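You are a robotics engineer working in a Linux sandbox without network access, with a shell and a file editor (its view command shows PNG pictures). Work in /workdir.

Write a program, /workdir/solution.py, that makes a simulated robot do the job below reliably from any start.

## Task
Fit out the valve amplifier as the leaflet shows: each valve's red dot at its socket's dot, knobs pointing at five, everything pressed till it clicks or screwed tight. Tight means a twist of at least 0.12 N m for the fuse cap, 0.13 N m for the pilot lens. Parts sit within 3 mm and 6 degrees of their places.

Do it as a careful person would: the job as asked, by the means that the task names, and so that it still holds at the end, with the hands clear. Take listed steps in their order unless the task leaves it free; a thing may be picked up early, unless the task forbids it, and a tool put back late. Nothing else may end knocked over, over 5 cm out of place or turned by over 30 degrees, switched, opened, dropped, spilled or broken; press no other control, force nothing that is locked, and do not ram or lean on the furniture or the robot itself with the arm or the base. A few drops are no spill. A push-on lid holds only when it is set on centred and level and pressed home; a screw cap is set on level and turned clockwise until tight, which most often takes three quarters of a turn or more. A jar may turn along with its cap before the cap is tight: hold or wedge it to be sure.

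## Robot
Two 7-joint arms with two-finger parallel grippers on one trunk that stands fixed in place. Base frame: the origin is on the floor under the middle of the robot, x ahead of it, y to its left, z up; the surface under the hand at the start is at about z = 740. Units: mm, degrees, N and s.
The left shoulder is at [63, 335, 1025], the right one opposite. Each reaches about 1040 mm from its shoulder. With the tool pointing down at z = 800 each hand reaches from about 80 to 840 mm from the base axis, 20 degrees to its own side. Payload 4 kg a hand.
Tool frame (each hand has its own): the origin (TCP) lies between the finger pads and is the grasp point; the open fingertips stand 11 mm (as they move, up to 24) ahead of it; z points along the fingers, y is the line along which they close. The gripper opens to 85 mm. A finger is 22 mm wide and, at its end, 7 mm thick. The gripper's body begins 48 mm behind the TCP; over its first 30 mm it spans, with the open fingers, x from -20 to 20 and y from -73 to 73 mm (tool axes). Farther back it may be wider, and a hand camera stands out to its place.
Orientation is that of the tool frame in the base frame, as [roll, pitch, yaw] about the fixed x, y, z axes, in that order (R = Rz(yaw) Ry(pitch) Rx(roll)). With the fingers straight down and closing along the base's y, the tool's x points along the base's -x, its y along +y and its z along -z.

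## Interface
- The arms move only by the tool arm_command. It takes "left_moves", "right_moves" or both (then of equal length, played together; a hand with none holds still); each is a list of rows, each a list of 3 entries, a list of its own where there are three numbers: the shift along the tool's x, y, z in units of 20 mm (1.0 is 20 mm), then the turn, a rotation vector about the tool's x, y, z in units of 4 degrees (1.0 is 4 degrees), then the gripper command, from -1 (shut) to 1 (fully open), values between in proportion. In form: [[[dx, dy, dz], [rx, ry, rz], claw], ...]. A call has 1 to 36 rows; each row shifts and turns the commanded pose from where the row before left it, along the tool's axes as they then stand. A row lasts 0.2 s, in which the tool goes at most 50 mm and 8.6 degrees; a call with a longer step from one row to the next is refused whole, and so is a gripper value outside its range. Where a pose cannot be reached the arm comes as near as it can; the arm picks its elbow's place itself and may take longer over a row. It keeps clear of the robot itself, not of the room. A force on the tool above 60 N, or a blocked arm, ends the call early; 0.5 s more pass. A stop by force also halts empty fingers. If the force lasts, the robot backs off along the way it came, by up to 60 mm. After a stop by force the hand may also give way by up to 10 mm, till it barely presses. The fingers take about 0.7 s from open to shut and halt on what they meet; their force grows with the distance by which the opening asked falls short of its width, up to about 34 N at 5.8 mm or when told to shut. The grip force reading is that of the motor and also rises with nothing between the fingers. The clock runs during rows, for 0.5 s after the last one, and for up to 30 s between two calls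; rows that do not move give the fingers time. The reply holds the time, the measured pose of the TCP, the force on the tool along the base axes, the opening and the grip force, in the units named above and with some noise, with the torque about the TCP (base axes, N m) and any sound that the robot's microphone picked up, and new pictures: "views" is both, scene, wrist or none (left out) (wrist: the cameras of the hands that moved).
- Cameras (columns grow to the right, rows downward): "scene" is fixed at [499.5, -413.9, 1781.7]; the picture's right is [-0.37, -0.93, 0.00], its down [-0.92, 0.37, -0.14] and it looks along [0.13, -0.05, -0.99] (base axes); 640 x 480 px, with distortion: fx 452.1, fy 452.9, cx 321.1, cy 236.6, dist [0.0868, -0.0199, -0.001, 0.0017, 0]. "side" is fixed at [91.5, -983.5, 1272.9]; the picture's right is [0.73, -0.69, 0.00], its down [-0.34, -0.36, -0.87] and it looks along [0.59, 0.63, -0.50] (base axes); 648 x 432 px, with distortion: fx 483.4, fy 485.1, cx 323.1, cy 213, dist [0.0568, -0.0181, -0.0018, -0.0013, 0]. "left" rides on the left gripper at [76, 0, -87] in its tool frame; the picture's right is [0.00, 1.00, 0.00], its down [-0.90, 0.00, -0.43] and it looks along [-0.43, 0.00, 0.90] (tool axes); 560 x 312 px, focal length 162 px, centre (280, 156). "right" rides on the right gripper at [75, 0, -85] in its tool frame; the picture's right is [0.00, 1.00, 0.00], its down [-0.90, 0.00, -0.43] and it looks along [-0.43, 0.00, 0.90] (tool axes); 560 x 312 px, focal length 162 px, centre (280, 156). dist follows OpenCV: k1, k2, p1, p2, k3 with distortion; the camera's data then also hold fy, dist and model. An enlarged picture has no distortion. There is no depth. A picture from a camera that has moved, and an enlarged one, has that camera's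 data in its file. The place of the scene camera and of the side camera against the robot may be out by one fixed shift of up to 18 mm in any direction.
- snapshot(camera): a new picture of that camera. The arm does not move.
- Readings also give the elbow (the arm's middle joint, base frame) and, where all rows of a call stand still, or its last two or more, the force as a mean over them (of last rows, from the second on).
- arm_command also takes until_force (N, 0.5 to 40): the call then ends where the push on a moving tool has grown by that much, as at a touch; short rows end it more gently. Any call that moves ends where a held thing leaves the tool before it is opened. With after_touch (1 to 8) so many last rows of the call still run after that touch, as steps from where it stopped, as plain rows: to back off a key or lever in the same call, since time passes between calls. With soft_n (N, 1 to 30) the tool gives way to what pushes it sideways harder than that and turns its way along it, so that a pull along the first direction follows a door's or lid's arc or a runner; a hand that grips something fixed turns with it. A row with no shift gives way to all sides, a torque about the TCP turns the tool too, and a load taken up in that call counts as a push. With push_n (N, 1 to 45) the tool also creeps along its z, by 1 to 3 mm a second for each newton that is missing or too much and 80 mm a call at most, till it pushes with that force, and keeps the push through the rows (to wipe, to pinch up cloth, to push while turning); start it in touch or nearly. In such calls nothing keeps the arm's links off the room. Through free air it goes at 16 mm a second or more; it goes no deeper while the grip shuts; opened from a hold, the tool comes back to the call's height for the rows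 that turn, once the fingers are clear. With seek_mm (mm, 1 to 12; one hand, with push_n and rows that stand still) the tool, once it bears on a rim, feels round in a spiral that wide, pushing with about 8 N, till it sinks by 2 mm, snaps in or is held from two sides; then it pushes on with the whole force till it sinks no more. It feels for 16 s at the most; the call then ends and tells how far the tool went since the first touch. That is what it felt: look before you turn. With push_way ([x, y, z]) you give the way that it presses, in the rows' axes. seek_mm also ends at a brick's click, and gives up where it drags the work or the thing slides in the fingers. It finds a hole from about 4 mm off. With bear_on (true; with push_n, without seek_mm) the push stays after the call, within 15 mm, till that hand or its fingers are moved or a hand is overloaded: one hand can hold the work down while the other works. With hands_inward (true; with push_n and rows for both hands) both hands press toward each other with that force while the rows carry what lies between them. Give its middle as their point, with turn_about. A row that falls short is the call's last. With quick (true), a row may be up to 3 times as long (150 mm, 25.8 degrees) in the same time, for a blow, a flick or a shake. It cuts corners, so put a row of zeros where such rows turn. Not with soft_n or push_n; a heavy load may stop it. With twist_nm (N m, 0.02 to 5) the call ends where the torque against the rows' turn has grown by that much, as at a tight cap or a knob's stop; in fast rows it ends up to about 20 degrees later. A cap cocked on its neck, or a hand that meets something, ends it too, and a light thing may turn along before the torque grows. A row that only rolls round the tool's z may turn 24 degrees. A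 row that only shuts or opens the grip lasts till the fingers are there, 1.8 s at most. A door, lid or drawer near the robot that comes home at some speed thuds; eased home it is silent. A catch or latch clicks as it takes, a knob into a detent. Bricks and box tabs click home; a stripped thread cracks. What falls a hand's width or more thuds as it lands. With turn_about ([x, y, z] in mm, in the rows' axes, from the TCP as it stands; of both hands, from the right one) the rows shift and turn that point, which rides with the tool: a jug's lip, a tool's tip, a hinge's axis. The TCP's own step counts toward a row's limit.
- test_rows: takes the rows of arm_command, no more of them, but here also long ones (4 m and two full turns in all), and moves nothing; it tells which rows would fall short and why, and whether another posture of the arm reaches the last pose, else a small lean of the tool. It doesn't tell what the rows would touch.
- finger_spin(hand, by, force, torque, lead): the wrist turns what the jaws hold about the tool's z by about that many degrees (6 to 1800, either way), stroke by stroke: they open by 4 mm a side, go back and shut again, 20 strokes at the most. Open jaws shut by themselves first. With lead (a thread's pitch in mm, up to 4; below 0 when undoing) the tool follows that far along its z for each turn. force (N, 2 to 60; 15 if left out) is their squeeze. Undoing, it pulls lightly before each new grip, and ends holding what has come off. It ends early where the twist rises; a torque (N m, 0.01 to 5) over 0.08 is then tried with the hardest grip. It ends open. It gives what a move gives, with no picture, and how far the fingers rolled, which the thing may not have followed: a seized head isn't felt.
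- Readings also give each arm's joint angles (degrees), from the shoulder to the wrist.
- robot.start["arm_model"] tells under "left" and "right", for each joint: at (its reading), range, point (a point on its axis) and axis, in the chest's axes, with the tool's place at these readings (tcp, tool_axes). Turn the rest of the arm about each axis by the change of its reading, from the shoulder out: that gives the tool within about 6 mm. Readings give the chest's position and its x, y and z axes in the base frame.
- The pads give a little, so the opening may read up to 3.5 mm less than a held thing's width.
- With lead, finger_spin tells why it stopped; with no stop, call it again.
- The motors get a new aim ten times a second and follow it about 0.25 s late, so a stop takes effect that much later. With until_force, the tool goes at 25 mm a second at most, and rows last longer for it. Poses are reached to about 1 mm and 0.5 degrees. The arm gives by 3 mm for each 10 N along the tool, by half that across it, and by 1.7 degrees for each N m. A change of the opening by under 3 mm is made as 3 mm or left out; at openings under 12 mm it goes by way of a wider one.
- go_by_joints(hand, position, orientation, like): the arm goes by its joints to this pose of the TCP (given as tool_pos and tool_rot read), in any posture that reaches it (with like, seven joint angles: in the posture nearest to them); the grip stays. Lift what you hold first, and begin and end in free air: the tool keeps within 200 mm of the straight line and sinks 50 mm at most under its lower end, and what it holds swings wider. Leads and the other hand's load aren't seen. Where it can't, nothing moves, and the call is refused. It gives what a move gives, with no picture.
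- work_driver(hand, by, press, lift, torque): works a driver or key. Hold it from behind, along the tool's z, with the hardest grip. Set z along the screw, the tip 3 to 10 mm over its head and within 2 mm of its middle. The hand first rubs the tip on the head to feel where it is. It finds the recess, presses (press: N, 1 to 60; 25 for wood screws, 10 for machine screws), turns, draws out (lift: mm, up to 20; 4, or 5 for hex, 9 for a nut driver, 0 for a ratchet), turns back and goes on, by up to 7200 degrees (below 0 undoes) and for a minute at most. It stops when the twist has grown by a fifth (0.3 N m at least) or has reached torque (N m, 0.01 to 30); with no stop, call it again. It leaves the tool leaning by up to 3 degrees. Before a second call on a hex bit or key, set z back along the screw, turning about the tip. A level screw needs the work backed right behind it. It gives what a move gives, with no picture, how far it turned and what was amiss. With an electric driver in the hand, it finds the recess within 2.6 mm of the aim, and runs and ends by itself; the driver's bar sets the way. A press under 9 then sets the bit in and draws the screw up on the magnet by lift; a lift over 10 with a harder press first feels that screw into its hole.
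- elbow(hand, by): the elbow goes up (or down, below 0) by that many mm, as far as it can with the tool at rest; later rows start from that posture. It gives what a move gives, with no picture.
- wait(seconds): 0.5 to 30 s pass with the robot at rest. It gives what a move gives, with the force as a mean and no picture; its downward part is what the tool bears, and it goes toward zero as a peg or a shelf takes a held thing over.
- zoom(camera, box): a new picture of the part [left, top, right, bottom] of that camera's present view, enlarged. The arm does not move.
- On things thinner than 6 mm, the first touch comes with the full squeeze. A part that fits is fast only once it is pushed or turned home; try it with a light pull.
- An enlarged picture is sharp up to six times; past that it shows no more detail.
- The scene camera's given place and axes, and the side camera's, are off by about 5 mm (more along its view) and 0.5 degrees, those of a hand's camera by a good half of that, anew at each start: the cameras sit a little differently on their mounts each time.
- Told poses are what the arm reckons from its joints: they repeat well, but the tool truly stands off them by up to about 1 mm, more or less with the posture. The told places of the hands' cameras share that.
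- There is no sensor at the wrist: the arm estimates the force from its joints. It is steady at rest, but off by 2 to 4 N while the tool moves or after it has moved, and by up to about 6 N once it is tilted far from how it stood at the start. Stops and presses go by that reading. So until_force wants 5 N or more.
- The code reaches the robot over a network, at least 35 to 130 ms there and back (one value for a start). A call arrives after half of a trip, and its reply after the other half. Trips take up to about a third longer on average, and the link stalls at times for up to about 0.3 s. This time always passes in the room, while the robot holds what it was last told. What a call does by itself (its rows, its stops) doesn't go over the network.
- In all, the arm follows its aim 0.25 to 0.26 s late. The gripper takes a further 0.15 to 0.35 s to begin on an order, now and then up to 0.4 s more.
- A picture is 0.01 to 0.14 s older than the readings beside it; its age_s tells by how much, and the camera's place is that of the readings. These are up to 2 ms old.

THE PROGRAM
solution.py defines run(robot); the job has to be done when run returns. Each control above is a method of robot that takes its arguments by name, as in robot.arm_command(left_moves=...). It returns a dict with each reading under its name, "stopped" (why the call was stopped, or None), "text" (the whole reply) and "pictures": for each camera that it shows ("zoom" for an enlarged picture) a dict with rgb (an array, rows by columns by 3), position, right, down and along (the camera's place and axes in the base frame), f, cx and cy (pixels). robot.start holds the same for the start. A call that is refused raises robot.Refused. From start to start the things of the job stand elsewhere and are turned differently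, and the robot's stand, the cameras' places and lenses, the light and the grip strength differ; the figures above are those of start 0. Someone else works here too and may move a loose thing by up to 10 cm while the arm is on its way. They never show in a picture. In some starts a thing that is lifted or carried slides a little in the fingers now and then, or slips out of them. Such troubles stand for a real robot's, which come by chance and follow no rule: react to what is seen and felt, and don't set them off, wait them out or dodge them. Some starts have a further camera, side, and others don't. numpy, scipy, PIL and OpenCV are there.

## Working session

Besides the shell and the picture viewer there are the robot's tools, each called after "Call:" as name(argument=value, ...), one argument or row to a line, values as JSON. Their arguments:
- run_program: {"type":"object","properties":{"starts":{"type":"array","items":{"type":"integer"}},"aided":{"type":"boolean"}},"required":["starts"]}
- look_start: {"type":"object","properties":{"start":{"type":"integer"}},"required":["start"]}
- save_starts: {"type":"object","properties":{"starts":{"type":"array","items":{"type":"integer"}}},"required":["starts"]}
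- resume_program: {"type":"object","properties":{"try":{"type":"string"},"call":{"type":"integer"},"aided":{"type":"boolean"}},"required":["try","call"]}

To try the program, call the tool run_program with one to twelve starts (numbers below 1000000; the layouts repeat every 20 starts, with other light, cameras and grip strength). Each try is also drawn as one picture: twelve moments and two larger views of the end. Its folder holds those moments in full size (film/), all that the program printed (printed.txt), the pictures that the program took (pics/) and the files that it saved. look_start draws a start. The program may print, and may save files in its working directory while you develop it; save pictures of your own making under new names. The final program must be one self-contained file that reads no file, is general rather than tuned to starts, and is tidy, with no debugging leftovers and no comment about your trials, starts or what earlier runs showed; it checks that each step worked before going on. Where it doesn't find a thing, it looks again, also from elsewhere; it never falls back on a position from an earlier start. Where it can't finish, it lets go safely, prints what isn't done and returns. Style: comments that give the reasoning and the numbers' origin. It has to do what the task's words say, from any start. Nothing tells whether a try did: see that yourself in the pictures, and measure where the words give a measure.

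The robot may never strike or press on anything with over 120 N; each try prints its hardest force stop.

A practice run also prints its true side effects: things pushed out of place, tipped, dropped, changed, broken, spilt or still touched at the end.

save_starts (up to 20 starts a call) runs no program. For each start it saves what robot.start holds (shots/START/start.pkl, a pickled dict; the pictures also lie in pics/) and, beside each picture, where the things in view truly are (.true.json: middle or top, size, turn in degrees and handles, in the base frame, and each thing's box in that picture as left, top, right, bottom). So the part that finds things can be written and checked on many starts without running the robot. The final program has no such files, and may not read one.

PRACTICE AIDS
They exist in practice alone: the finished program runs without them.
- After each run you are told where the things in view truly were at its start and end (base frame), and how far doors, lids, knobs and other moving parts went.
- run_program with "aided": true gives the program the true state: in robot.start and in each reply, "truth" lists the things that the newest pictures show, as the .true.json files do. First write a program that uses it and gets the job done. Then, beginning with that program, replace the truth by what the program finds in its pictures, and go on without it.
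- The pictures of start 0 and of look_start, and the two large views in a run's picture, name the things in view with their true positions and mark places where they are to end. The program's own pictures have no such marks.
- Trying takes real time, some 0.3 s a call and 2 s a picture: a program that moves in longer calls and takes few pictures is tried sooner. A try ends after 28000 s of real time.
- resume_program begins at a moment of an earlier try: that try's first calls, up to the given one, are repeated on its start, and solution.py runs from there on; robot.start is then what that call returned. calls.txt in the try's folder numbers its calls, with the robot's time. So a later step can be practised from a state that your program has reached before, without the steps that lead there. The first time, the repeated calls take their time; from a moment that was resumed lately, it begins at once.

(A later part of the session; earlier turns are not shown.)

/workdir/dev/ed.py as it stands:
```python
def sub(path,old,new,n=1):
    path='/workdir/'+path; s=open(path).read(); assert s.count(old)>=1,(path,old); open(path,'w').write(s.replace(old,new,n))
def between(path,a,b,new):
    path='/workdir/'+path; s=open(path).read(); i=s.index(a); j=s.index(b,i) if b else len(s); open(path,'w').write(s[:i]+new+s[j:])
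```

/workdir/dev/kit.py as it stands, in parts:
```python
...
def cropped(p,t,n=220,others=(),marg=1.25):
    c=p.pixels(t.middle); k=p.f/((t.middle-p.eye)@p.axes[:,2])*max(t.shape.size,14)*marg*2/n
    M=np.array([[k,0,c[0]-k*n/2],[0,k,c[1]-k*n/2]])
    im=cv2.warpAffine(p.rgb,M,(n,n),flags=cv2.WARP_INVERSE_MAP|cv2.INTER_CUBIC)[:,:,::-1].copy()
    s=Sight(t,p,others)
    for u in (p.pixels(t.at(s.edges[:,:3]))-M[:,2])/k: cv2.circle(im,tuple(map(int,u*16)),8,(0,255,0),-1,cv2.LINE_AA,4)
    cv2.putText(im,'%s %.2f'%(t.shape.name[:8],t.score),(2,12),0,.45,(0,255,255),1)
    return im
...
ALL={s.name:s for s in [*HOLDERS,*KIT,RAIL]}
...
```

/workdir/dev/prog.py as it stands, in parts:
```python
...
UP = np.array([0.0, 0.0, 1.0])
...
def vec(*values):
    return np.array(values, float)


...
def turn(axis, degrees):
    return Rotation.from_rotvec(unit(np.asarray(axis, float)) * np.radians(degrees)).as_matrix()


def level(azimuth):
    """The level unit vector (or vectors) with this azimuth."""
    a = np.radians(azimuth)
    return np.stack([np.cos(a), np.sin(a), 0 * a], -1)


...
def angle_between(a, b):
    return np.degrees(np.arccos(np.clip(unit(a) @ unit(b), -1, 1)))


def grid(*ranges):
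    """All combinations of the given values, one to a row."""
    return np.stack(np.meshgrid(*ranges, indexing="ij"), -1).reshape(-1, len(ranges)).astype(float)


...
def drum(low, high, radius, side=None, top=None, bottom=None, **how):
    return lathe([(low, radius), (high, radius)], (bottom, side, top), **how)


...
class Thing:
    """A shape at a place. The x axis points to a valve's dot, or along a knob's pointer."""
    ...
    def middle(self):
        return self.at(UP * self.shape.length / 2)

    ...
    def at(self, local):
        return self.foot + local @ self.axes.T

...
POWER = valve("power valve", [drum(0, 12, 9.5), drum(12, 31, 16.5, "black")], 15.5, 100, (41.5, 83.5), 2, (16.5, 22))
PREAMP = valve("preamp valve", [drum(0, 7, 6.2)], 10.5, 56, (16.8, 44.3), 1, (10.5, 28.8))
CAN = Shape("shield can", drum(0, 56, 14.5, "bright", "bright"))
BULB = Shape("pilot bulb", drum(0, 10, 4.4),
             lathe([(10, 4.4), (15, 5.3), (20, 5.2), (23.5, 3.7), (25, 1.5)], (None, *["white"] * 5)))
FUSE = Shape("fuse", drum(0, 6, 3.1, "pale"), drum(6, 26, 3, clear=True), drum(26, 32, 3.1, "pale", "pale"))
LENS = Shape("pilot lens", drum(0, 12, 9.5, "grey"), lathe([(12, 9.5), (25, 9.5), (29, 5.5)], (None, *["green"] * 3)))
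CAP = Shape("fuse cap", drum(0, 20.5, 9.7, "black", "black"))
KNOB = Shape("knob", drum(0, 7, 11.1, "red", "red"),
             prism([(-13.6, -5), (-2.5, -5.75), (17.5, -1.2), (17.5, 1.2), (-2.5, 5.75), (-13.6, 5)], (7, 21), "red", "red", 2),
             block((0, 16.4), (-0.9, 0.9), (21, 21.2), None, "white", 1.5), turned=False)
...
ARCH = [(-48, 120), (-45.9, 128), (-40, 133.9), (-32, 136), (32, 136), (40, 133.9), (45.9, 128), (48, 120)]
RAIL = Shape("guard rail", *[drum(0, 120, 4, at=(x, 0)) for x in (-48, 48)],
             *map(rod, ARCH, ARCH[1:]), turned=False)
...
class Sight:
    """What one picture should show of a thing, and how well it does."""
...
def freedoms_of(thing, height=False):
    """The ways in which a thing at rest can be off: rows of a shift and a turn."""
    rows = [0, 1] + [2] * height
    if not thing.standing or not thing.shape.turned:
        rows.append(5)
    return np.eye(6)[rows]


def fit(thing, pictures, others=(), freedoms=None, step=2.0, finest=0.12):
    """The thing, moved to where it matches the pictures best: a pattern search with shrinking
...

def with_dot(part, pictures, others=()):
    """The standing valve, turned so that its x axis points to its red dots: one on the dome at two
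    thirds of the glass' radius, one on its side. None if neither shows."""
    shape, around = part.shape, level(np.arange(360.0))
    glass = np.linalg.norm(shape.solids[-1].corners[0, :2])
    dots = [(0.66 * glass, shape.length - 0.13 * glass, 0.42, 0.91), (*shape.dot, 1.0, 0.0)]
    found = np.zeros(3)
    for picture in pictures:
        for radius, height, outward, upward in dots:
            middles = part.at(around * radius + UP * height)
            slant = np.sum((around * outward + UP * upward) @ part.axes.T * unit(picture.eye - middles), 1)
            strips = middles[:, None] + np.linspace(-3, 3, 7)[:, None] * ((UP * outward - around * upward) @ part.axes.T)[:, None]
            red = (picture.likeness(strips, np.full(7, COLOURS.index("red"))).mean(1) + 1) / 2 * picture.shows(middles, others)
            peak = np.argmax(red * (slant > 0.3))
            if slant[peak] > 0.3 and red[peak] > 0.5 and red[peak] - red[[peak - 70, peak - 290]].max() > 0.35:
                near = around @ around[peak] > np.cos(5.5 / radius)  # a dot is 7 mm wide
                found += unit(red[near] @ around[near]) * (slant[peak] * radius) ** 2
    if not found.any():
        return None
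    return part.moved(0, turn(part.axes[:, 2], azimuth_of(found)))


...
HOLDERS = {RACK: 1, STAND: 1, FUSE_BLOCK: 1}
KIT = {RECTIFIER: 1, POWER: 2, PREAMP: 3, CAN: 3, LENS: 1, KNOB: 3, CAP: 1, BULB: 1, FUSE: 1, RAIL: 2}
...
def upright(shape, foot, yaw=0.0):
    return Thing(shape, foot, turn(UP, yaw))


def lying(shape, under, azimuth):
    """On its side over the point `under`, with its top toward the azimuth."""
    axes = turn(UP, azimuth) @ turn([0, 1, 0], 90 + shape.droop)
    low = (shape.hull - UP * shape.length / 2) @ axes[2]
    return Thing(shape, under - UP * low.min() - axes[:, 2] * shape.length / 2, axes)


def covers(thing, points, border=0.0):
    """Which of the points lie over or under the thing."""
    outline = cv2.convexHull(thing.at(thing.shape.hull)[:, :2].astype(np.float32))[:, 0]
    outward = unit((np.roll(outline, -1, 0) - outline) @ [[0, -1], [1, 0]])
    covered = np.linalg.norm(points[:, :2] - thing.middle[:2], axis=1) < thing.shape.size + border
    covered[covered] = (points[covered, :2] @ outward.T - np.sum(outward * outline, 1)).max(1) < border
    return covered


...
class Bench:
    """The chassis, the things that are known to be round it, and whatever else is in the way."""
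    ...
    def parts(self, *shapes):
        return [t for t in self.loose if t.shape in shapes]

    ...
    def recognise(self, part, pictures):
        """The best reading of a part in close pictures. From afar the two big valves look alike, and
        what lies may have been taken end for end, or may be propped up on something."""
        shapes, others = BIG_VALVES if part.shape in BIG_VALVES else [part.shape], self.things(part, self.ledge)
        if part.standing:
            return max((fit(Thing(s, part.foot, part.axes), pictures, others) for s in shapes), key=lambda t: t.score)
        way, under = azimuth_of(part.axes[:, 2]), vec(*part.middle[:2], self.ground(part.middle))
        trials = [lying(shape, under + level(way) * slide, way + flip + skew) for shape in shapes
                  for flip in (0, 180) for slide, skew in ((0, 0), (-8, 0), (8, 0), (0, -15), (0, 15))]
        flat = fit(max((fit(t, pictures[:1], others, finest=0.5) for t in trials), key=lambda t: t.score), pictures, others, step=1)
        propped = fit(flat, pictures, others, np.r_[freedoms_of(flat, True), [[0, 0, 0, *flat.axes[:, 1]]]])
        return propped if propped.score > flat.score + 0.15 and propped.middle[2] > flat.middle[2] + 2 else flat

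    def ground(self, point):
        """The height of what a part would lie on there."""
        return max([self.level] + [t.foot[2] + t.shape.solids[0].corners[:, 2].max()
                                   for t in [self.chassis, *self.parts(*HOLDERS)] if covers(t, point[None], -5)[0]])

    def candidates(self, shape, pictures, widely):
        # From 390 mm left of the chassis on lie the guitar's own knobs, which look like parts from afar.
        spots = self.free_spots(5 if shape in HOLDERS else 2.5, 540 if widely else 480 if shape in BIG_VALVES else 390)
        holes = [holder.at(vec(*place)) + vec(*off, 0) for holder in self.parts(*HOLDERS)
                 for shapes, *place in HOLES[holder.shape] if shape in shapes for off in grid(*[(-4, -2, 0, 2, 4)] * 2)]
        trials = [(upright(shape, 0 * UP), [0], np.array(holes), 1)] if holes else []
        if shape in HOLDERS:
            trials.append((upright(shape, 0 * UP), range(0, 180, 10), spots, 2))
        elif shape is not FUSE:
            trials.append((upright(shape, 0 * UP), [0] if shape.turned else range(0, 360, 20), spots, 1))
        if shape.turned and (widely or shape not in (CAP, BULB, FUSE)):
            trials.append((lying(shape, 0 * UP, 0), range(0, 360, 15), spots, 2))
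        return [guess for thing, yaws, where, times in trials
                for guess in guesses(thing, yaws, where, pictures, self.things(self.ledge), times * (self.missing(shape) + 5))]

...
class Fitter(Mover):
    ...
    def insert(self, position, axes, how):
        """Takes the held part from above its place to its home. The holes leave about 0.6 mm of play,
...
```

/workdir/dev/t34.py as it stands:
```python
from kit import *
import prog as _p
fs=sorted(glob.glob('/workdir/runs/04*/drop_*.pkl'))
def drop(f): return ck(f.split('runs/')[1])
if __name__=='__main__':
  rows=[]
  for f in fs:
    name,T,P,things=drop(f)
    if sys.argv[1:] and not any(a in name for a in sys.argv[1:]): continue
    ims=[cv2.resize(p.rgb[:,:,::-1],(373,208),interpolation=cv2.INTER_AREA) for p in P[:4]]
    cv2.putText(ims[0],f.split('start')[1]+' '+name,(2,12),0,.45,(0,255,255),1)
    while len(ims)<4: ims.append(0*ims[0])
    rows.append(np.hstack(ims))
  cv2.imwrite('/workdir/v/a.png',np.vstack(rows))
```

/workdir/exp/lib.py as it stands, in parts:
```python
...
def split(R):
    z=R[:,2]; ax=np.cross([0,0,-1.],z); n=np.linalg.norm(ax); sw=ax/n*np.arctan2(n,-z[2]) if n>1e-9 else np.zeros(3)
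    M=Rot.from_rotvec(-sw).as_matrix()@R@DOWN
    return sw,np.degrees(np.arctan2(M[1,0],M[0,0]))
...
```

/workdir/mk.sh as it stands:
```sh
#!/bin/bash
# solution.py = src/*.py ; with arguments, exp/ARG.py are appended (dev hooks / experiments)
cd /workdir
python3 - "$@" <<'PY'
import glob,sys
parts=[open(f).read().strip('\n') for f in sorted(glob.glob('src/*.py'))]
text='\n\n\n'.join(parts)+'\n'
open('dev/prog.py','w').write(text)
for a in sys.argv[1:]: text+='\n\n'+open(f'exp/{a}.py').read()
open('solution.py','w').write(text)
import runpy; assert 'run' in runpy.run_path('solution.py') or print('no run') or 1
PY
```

View /workdir/v/a.png

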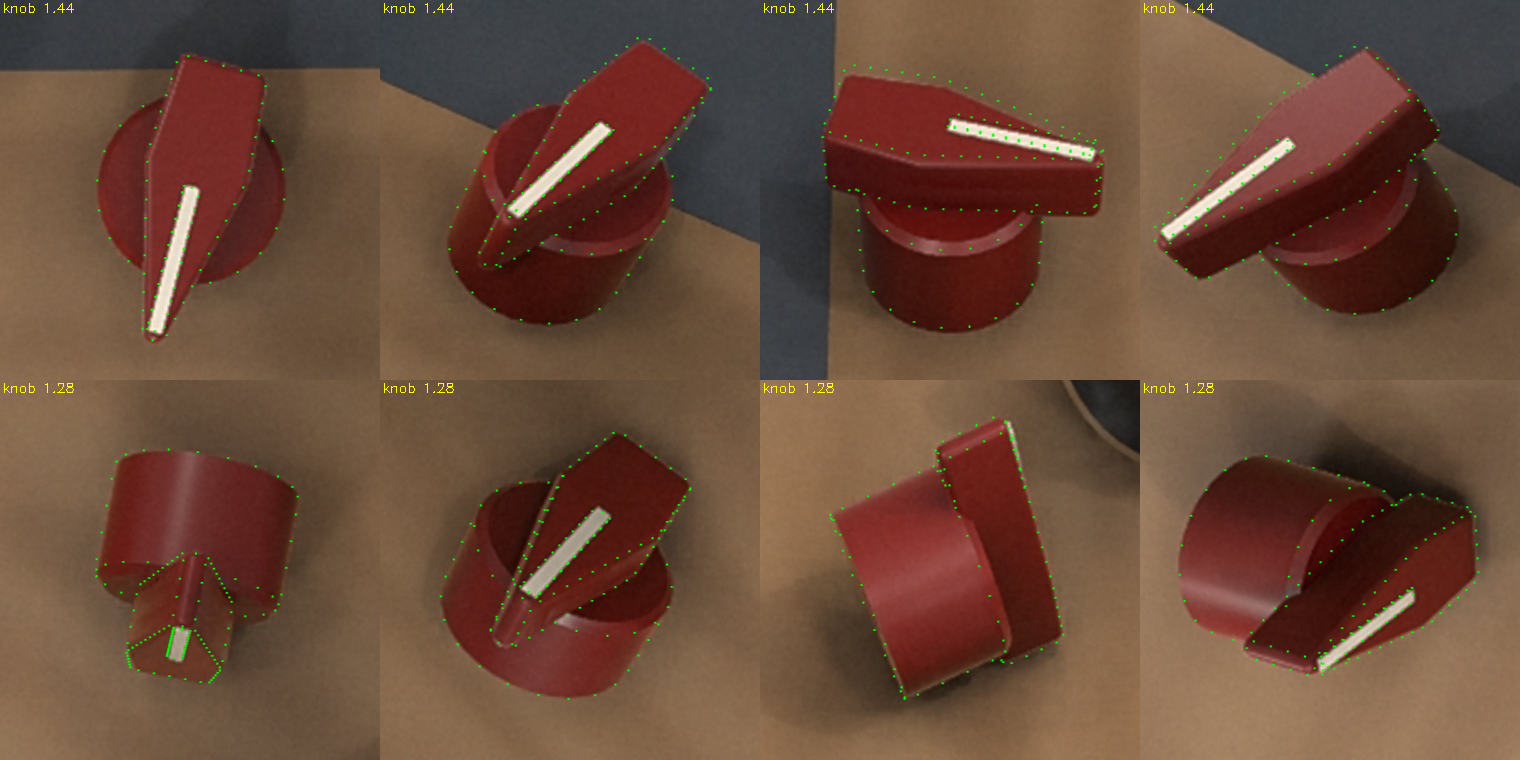

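View /workdir/v/b.png

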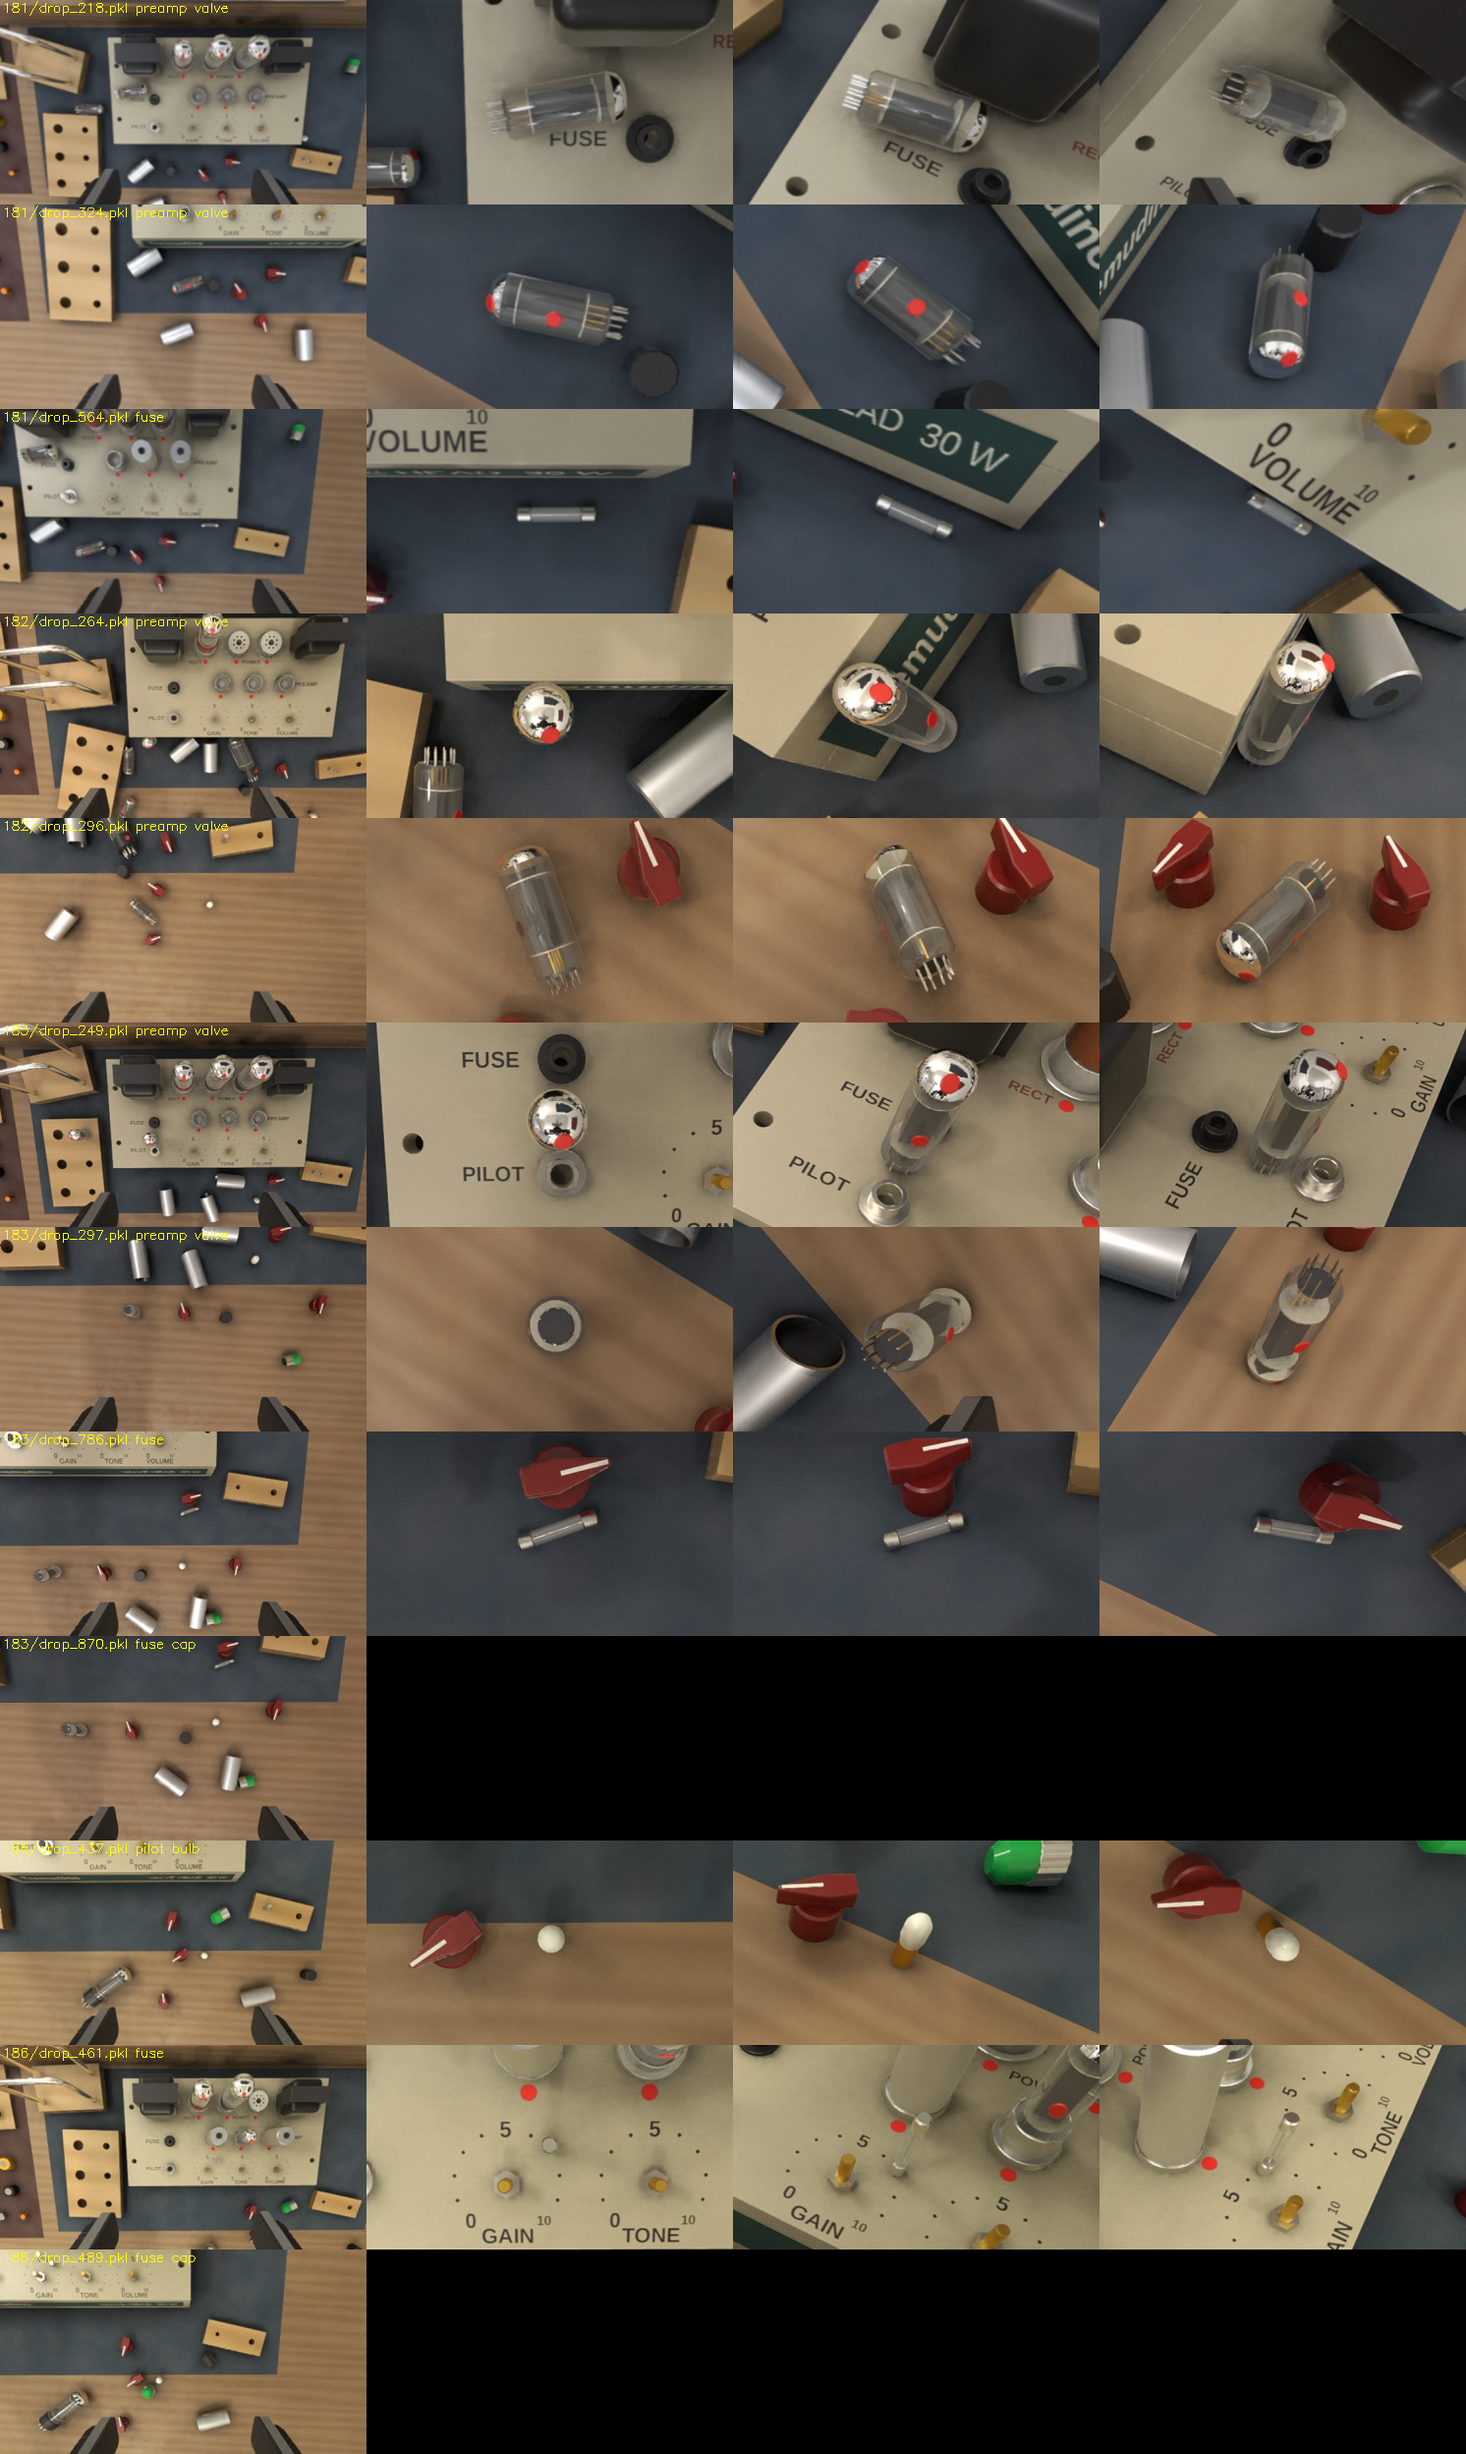

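```bash
cd /workdir/dev && cat > e1.py <<'EOF'
from ed import *
P='src/25_parts.py'
sub(P,'drum(0, 7, 11.1, "red", "red")','drum(0, 13, 11.1, "red", "red", "red")')
sub(P,'(-13.6, 5)], (7, 21)','(-13.6, 5)], (13, 21)')
sub(P,'drum(0, 56, 14.5, "bright", "bright")','drum(0, 56, 14.5, "bright", "bright", "black")')
sub(P,'drum(0, 20.5, 9.7, "black", "black")','drum(0, 20.5, 9.7, "black", "black", "black")')
sub(P,'drum(0, 6, 3.1, "pale")','drum(0, 6, 3.1, "pale", None, "pale")')
sub(P,'[drum(0, 7, 6.2)]','[drum(0, 7, 6.2, bottom="smoky")]')
sub(P,'drum(0, 120, 4, at=(x, 0))','drum(0, 120, 4, "bright", at=(x, 0))')
B='src/40_bench.py'
between(B,'def lying(','def covers(','''def resting(shape, under, axes):
    """In this attitude, with its middle over the point `under` and its lowest point level with that."""
    low = (shape.hull - UP * shape.length / 2) @ axes[2]
    return Thing(shape, under - UP * low.min() - axes[:, 2] * shape.length / 2, axes)


def lying(shape, under, azimuth):
    """On its side, with its top toward the azimuth."""
    return resting(shape, under, turn(UP, azimuth) @ turn([0, 1, 0], 90 + shape.droop))


def rests_of(shape):
    """The ways in which a part can come to rest, each with the yaws that make a difference. A knob
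    rolls on its skirt till its nose or its tail touches, or sits on its tail."""
    ways = [(0, 0), (180, 0), (90 + shape.droop, 0)]
    if not shape.turned:
        ways = [(90, 90)] if shape is RAIL else [*ways[:2], (77, 180), (90, 60), (90, -60), (90, 110), (90, -110)]
    return [[turn(UP, yaw) @ turn([0, 1, 0], tilt) @ turn(UP, spin) for yaw in ([0] if shape.turned and tilt % 180 == 0 else range(0, 360, 12))]
            for tilt, spin in ways]


''')
between(B,'    def ground(','    def candidates(','''    def ground(self, points):
        """The points, at the height of what a part would lie on there."""
        points = np.insert(points[:, :2], 2, self.level, 1)
        for thing in [*self.parts(*HOLDERS), self.chassis]:
            points[covers(thing, points, -2), 2] = thing.at(thing.shape.solids[0].corners)[:, 2].max()
        return points

    def make_out(self, part, views):
        """The best reading of a part that may rest any way up, on anything, and only roughly there.
        The first view, from above, sifts the places and attitudes; all views then decide."""
        shape, others, found = part.shape, self.things(part, self.ledge), []
        offsets = grid(*[np.linspace(-1, 1, 15) * (14 + 0.4 * shape.size)] * 2)
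        spots = self.ground(part.middle[:2] + offsets)
        for other in [t for t in others if t.shape in KIT]:
            spots = spots[~covers(other, spots, -3)]
        for attitudes in rests_of(shape) if len(spots) else []:
            trials = []
            for axes in attitudes:
                sight = Sight(resting(shape, np.median(spots, 0), axes), views[0], [])
                feet = spots + resting(shape, 0 * UP, axes).foot
                scores = sight.scores(feet, axes[None], 2) if sight.share else [-1]
                trials.append((np.max(scores), Thing(shape, feet[np.argmax(scores)], axes)))
            for _, trial in sorted(trials, key=lambda t: -t[0])[:3]:
                found.append(fit(trial, views, others, freedoms_of(trial, True), 4, 1))
        if not found:
            return None
        best = max(found, key=lambda t: t.score)
        flat = fit(resting(shape, self.ground(best.middle[None])[0], best.axes), views, others, step=1)
        free = fit(best, views, others, np.r_[np.eye(6)[:3], np.c_[np.zeros((3, 3)), best.axes.T][:3 - shape.turned]], finest=0.25)
        return free if free.score > flat.score + 0.12 else flat

''')
sub(B,'vec(*part.middle[:2], self.ground(part.middle))','self.ground(part.middle[None])[0]')
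sub('src/30_pictures.py','def with_dot(','''def prominence(thing, pictures, others):
    """How much better the thing matches where it is than a little to either side. Unlike the score
    itself, that stays low on a patch that merely has its colour."""
    sights = [s for s in (Sight(thing, p, others) for p in pictures) if s.share > 0.15]
    feet = thing.foot + np.r_[[0 * UP], 6 * level(np.arange(0, 360, 45))]
    scores = np.mean([s.scores(feet, thing.axes[None], 0) for s in sights], 0) if sights else np.zeros(2)
    return scores[0] - scores[1:].mean()


def with_dot(''')
EOF
python3 e1.py && cd .. && ./mk.sh dev job && cd dev && cat > t36.py <<'EOF'
from t34 import *
import prog
def mk(things):
    B=Bench(things[0]); B.loose=things[2:]; return B
rng=np.random.default_rng(0); ims=[]
for f in fs:
    name,T,P,things=drop(f)
    if len(P)<4: continue
    B=mk(things); c=vec(*T[0]['centre']); sh=ALL[name]
    t0=time.time(); g=upright(sh,c+vec(*rng.uniform(-10,10,2),0)-UP*sh.length/2); r=B.make_out(g,P[1:])
    print(f.split('start')[1],name,'T',c,T[0]['tilt'],'| err',r.middle-c,'tilt %.0f s %.2f prom %.2f  %.0fs'%(angle_between(r.axes[:,2],UP),r.score,prominence(r,P[1:],B.things()),time.time()-t0))
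    ims.append(cropped(P[2],r,200))
    if 'f' in sys.argv:
        o=[]
        for s2 in (POWER,PREAMP,CAN,KNOB,LENS,CAP,BULB,FUSE):
            if s2 is sh: continue
            r=B.make_out(upright(s2,c-UP*s2.length/2),P[1:]); o.append('%s %.2f/%.2f'%(s2.name[:7],r.score,prominence(r,P[1:],B.things())))
        print('      ',' '.join(o))
while len(ims)%7: ims.append(0*ims[0])
cv2.imwrite('/workdir/v/a.png',np.vstack([np.hstack(ims[i:i+7]) for i in range(0,len(ims),7)]))
EOF
time python3 t36.py
```

```text
181/drop_218.pkl preamp valve T [ 742. -349.  804.] 91 | err [-1.3  0.2  0.1] tilt 91 s 0.75 prom 0.56  6s
181/drop_324.pkl preamp valve T [ 581. -394.  750.] 91 | err [-0.2 -0.3  0.6] tilt 91 s 0.99 prom 0.52  4s
181/drop_356.pkl shield can T [ 619. -320.  754.] 90 | err [-1.  -0.1  0.2] tilt 90 s 1.08 prom 0.60  3s
181/drop_564.pkl fuse T [ 630. -630.  743.] 90 | err [  9.9 -13.   -0.2] tilt 90 s 0.91 prom 1.01  2s
182/drop_215.pkl power valve T [ 597. -527.  756.] 91 | err [-2.1  0.8  0.7] tilt 92 s 0.96 prom 0.39  5s
182/drop_242.pkl power valve T [ 447. -225.  756.] 92 | err [-1.  -0.8  0.7] tilt 92 s 0.96 prom 0.59  5s
182/drop_264.pkl preamp valve T [ 634. -342.  768.] 0 | err [-0.1  0.1 -0.3] tilt 0 s 0.86 prom 0.58  4s
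182/drop_296.pkl preamp valve T [ 463. -565.  750.] 91 | err [-1.2 -0.1  0.7] tilt 91 s 0.82 prom 0.75  4s
183/drop_249.pkl preamp valve T [ 701. -387.  822.] 0 | err [-1.1  0.1 -0.4] tilt 0 s 0.50 prom 0.45  5s
183/drop_297.pkl preamp valve T [ 484. -392.  765.] 179 | err [-0.6  1.  -6.6] tilt 178 s 0.51 prom 0.56  5s
183/drop_332.pkl shield can T [ 412. -649.  754.] 90 | err [-0.8  0.6 -1. ] tilt 90 s 1.26 prom 0.67  2s
183/drop_786.pkl fuse T [ 589. -633.  743.] 90 | err [-0.4 -0.1  0.3] tilt 90 s 1.20 prom 1.67  3s
183/drop_815.pkl knob T [ 513. -718.  750.] 0 | err [ 2.3 -0.4 -0.2] tilt 1 s 1.54 prom 1.10  15s
183/drop_892.pkl knob T [ 437. -492.  755.] 77 | err [-0.7 -0.  -1.8] tilt 77 s 1.28 prom 0.99  14s
186/drop_177.pkl power valve T [ 467. -443.  756.] 92 | err [-0.7  0.1  0.8] tilt 92 s 0.92 prom 0.54  5s
186/drop_375.pkl shield can T [ 448. -712.  754.] 90 | err [ 0.1 -1.   0.4] tilt 90 s 0.95 prom 0.47  2s
186/drop_437.pkl pilot bulb T [ 523. -617.  752.] 0 | err [-0.  -0.7  0.4] tilt 0 s 1.26 prom 1.51  3s
186/drop_461.pkl fuse T [ 692. -479.  810.] 0 | err [-21.2  23.8 -13.5] tilt 90 s 1.02 prom 0.17  3s
real	1m30.020s
user	1m27.793s
sys	0m1.899s
```

```bash
cd /workdir; wc -l src/*.py; cat mk.sh; cat src/00_head.py src/10_base.py src/20_shapes.py
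```

```text
   15 src/00_head.py
   65 src/10_base.py
  153 src/20_shapes.py
   55 src/25_parts.py
  201 src/30_pictures.py
  256 src/40_bench.py
   50 src/45_relief.py
  138 src/50_arm.py
  130 src/55_holds.py
  259 src/60_looking.py
  196 src/70_moving.py
  236 src/80_fitting.py
   19 src/90_run.py
 1773 total
#!/bin/bash
# solution.py = src/*.py ; with arguments, exp/ARG.py are appended (dev hooks / experiments)
cd /workdir
python3 - "$@" <<'PY'
import glob,sys
parts=[open(f).read().strip('\n') for f in sorted(glob.glob('src/*.py'))]
text='\n\n\n'.join(parts)+'\n'
open('dev/prog.py','w').write(text)
for a in sys.argv[1:]: text+='\n\n'+open(f'exp/{a}.py').read()
open('solution.py','w').write(text)
import runpy; assert 'run' in runpy.run_path('solution.py') or print('no run') or 1
PY
"""Fits out the valve amplifier with the right arm, in the leaflet's order.

Every thing is a small model of convex solids. The same models are matched to the hand camera's
pictures, tell what hides what, and make a height map that the hand is kept above.
Units: mm, degrees, N.
"""
import collections
import functools
import itertools

import cv2
import numpy as np
from scipy import ndimage
from scipy.optimize import least_squares
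from scipy.spatial.transform import Rotation
UP = np.array([0.0, 0.0, 1.0])


class Trouble(Exception):
    """A step did not work; the caller looks again and tries once more."""

    def __init__(self, text, *lost):
        super().__init__(text)
        self.lost = lost  # the things that may no longer be where they were


def vec(*values):
    return np.array(values, float)


def unit(v):
    return v / (np.linalg.norm(v, axis=-1, keepdims=True) + 1e-12)


def ramp(x, low, high):
    return np.clip((x - low) / (high - low), 0, 1)


def turn(axis, degrees):
    return Rotation.from_rotvec(unit(np.asarray(axis, float)) * np.radians(degrees)).as_matrix()


def level(azimuth):
    """The level unit vector (or vectors) with this azimuth."""
    a = np.radians(azimuth)
    return np.stack([np.cos(a), np.sin(a), 0 * a], -1)


def azimuth_of(v):
    return np.degrees(np.arctan2(v[1], v[0]))


def wrap(degrees, about=0.0):
    return (degrees - about + 180) % 360 - 180 + about


def angle_between(a, b):
    return np.degrees(np.arccos(np.clip(unit(a) @ unit(b), -1, 1)))


def grid(*ranges):
    """All combinations of the given values, one to a row."""
    return np.stack(np.meshgrid(*ranges, indexing="ij"), -1).reshape(-1, len(ranges)).astype(float)


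def attitude(heading, pitch=0.0, roll=0.0):
    """The tool's axes. With pitch and roll zero the fingers point down and the camera is on the
    side of `heading`. Pitch swings the fingers toward that side and keeps the closing line level;
    roll tips the closing line."""
    angles = np.stack(np.broadcast_arrays(heading, roll, np.negative(pitch)), -1)
    turnings = Rotation.from_euler("ZXY", angles.reshape(-1, 3), degrees=True).as_matrix()
    return turnings.reshape(*angles.shape, 3) * [1, -1, -1]


def angles_of(axes):
    """Heading, pitch and roll: the inverse of attitude()."""
    heading = azimuth_of(axes[:, 1]) + 90
    roll = -np.degrees(np.arcsin(np.clip(axes[2, 1], -1, 1)))
    fingers = (turn(UP, heading) @ turn([1, 0, 0], roll)).T @ axes[:, 2]
    return vec(wrap(heading), np.degrees(np.arctan2(fingers[0], -fingers[2])), roll)
# ---------------------------------------------------------------- shapes

COLOURS = ("grey", "smoky", "bright", "pale", "black", "white", "red", "green", "brown", "pine", "gold", "glint")
SHINY = ("grey", "smoky", "bright", "pale", "black", "brown")  # seen at a slant, these only mirror or let through what is around them


def spread(length, step):
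    """Fractions at the middles of equal pieces of about `step`."""
    n = max(1, round(length / step))
    return (np.arange(n) + 0.5) / n


class Solid:
    """A convex stack of polygons, with sample points on its skin and its edges. The colours are
    those of the bottom, of each band and of the top; None where the look can't be foretold."""

    def __init__(self, rings, colours, step, clear=False):
        self.corners, self.colours, self.clear = np.concatenate(rings), colours, clear
        n = len(rings[0])
        lid = unit(rings[-1].mean(0) - rings[0].mean(0))
        # The bottom and the top are bands that shrink to a point.
        rings = [0 * rings[0] + rings[0].mean(0), *rings, 0 * rings[-1] + rings[-1].mean(0)]
        normals, offsets, skin, edges = [], [], [], []
        for band, (low, high) in enumerate(zip(rings, rings[1:])):
            low2, high2 = np.roll(low, -1, 0), np.roll(high, -1, 0)
            cap = band in (0, len(colours) - 1)
            normals.append(np.tile(lid if band else -lid, (n, 1)) if cap else unit(np.cross(high2 - low, high - low2)))
            offsets.append(np.sum(normals[-1] * low, 1))
            rise = spread(np.linalg.norm(high - low, axis=1).mean(), step)[:, None]
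            for i in range(n):
                face, up = band * n + i, high[i] - low[i]
                across = spread(max(np.linalg.norm(low2[i] - low[i]), np.linalg.norm(high2[i] - high[i])), step)
                da, db = (low2[i] - low[i]) / len(across), (high2[i] - high[i]) / len(across)
                for s in across * len(across):
                    a, b = low[i] + s * da, high[i] + s * db
                    area = np.linalg.norm(np.cross(da + rise * (db - da), b - a), axis=1) / len(rise)
                    skin.append(np.c_[a + rise * (b - a), area, 0 * area + face, 0 * area + band])
                    edges += [[*a, *da, face, face - n]] if band else []
                edges += [] if cap else [[*(low[i] + t * up), *up / len(rise), face, band * n + (i - 1) % n] for t in rise]
        self.normals, self.offsets = np.concatenate(normals), np.concatenate(offsets)
        self.skin, self.edges = np.concatenate(skin), np.array(edges)
        self.faces = self.edges[:, 6:].astype(int)
        self.sharp = np.prod(self.normals[self.faces], 1).sum(1) < 0.8
        self.planes = np.c_[self.normals, self.offsets][n - 1:1 - n]

    def crossing(self, points, ways):
        """Where the lines point + t * way enter and leave; they miss where that is out of order."""
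        slope = ways @ self.planes[:, :3].T
        t = (self.planes[:, 3] - points @ self.planes[:, :3].T) / np.where(np.abs(slope) < 1e-9, 1e-9, slope)
        return np.where(slope <= -1e-9, t, -1e9).max(1), np.where(slope > -1e-9, t, 1e9).min(1)


def lathe(outline, colours, at=(0, 0), clear=False):
    """A round solid from (height, radius) pairs."""
    rings = [level(np.arange(20) * 18.0) * radius + [*at, height] for height, radius in outline]
    return Solid(rings, colours, np.clip(outline[0][1] / 3.5, 1.5, 8), clear)


def drum(low, high, radius, side=None, top=None, bottom=None, **how):
    return lathe([(low, radius), (high, radius)], (bottom, side, top), **how)


def prism(polygon, zs, side=None, top=None, step=8.0):
    return Solid([np.c_[polygon, [z] * len(polygon)] for z in zs], (None, side, top), step)


def block(xs, ys, zs, side=None, top=None, step=8.0):
    (x0, x1), (y0, y1) = sorted(xs), sorted(ys)
    return prism([(x0, y0), (x1, y0), (x1, y1), (x0, y1)], zs, side, top, step)


class Shape:
    """Solids in a frame of their own: the origin is the middle of the foot, z the upright axis."""

    def __init__(self, name, *solids, turned=True, droop=0.0, dot=None):
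        self.name, self.solids = name, solids
        self.turned = turned  # it looks the same from all round
        self.droop = droop  # lying, its top end is lower by this angle
        self.dot = dot  # radius and height of a valve's red dot on its side
        corners = np.concatenate([s.corners for s in solids])
        self.length = corners[:, 2].max()
        self.radius = np.linalg.norm(corners[:, :2], axis=1).max()
        self.size = np.linalg.norm(corners - UP * self.length / 2, axis=1).max()
        self.hull = np.concatenate([s.edges[:, :3] for s in solids] + [s.skin[:, :3] for s in solids])

    def hides(self, points, eye, own=False):
        ways = unit(eye - points)
        hidden = np.zeros(len(points), bool)
        for solid in self.solids:
            if not (own and solid.clear):
                enter, leave = solid.crossing(points, ways)
                hidden |= (leave > np.maximum(enter, 0) + 1.5) & (enter < np.linalg.norm(eye - points, axis=1))
        return hidden

    def seen_from(self, eye):
        """The skin (point, colour, weight) and the edges (point, way across, weight) in sight. A
        band weighs as the root of its apparent area, so that small marks have a say too."""
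        skin, edges = [np.zeros((0, 5))], []
        for solid in self.solids:
            slant = np.sum(solid.normals[solid.skin[:, 4].astype(int)] * unit(eye - solid.skin[:, :3]), 1)
            for band, colour in enumerate(solid.colours):
                area = solid.skin[:, 3] * slant * (ramp(slant, 0.45, 0.8) if colour in SHINY else 1)
                chosen = np.flatnonzero((solid.skin[:, 5] == band) & (area > 0)) if colour else []
                if len(chosen):
                    chosen = chosen[~self.hides(solid.skin[chosen, :3], eye, True)]
                    weight = area[chosen] / np.sqrt(area[chosen].sum() + 20)
                    skin.append(np.c_[solid.skin[chosen, :3], np.full(len(chosen), COLOURS.index(colour)), weight])
            one, other = (solid.normals @ eye > solid.offsets)[solid.faces].T
            shown = solid.edges[(one != other) | (one & solid.sharp & (not solid.clear))]
            across = np.cross(shown[:, 3:6], unit(eye - shown[:, :3]))
            edges.append(np.c_[shown[:, :3], unit(across), np.linalg.norm(across, axis=1)])
        edges = np.concatenate(edges)
        return np.concatenate(skin), edges[~self.hides(edges[:, :3], eye, True)]


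class Thing:
    """A shape at a place. The x axis points to a valve's dot, or along a knob's pointer."""

    def __init__(self, shape, foot, axes):
        self.shape, self.foot, self.axes = shape, foot, axes
        self.score, self.views = 0.0, []  # how well it matches, and the close pictures of it as it stands

    @property
    def middle(self):
        return self.at(UP * self.shape.length / 2)

    @property
    def top(self):
        return self.at(UP * self.shape.length)

    @property
    def standing(self):
        return self.axes[2, 2] > 0.7

    @property
    def yaw(self):
        return azimuth_of(self.axes[:, 0])

    def at(self, local):
        return self.foot + local @ self.axes.T

    def local(self, points):
        return (points - self.foot) @ self.axes

    def moved(self, shift, turning=np.eye(3)):
        return Thing(self.shape, self.middle + shift + turning @ (self.foot - self.middle), turning @ self.axes)

    def hides(self, points, eye):
        ways = unit(points - eye)
        near = np.linalg.norm(np.cross(ways, self.middle - eye), axis=1) < self.shape.size
        if near.any():
            near[near] = self.shape.hides(self.local(points[near]), self.local(eye))
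        return near
```

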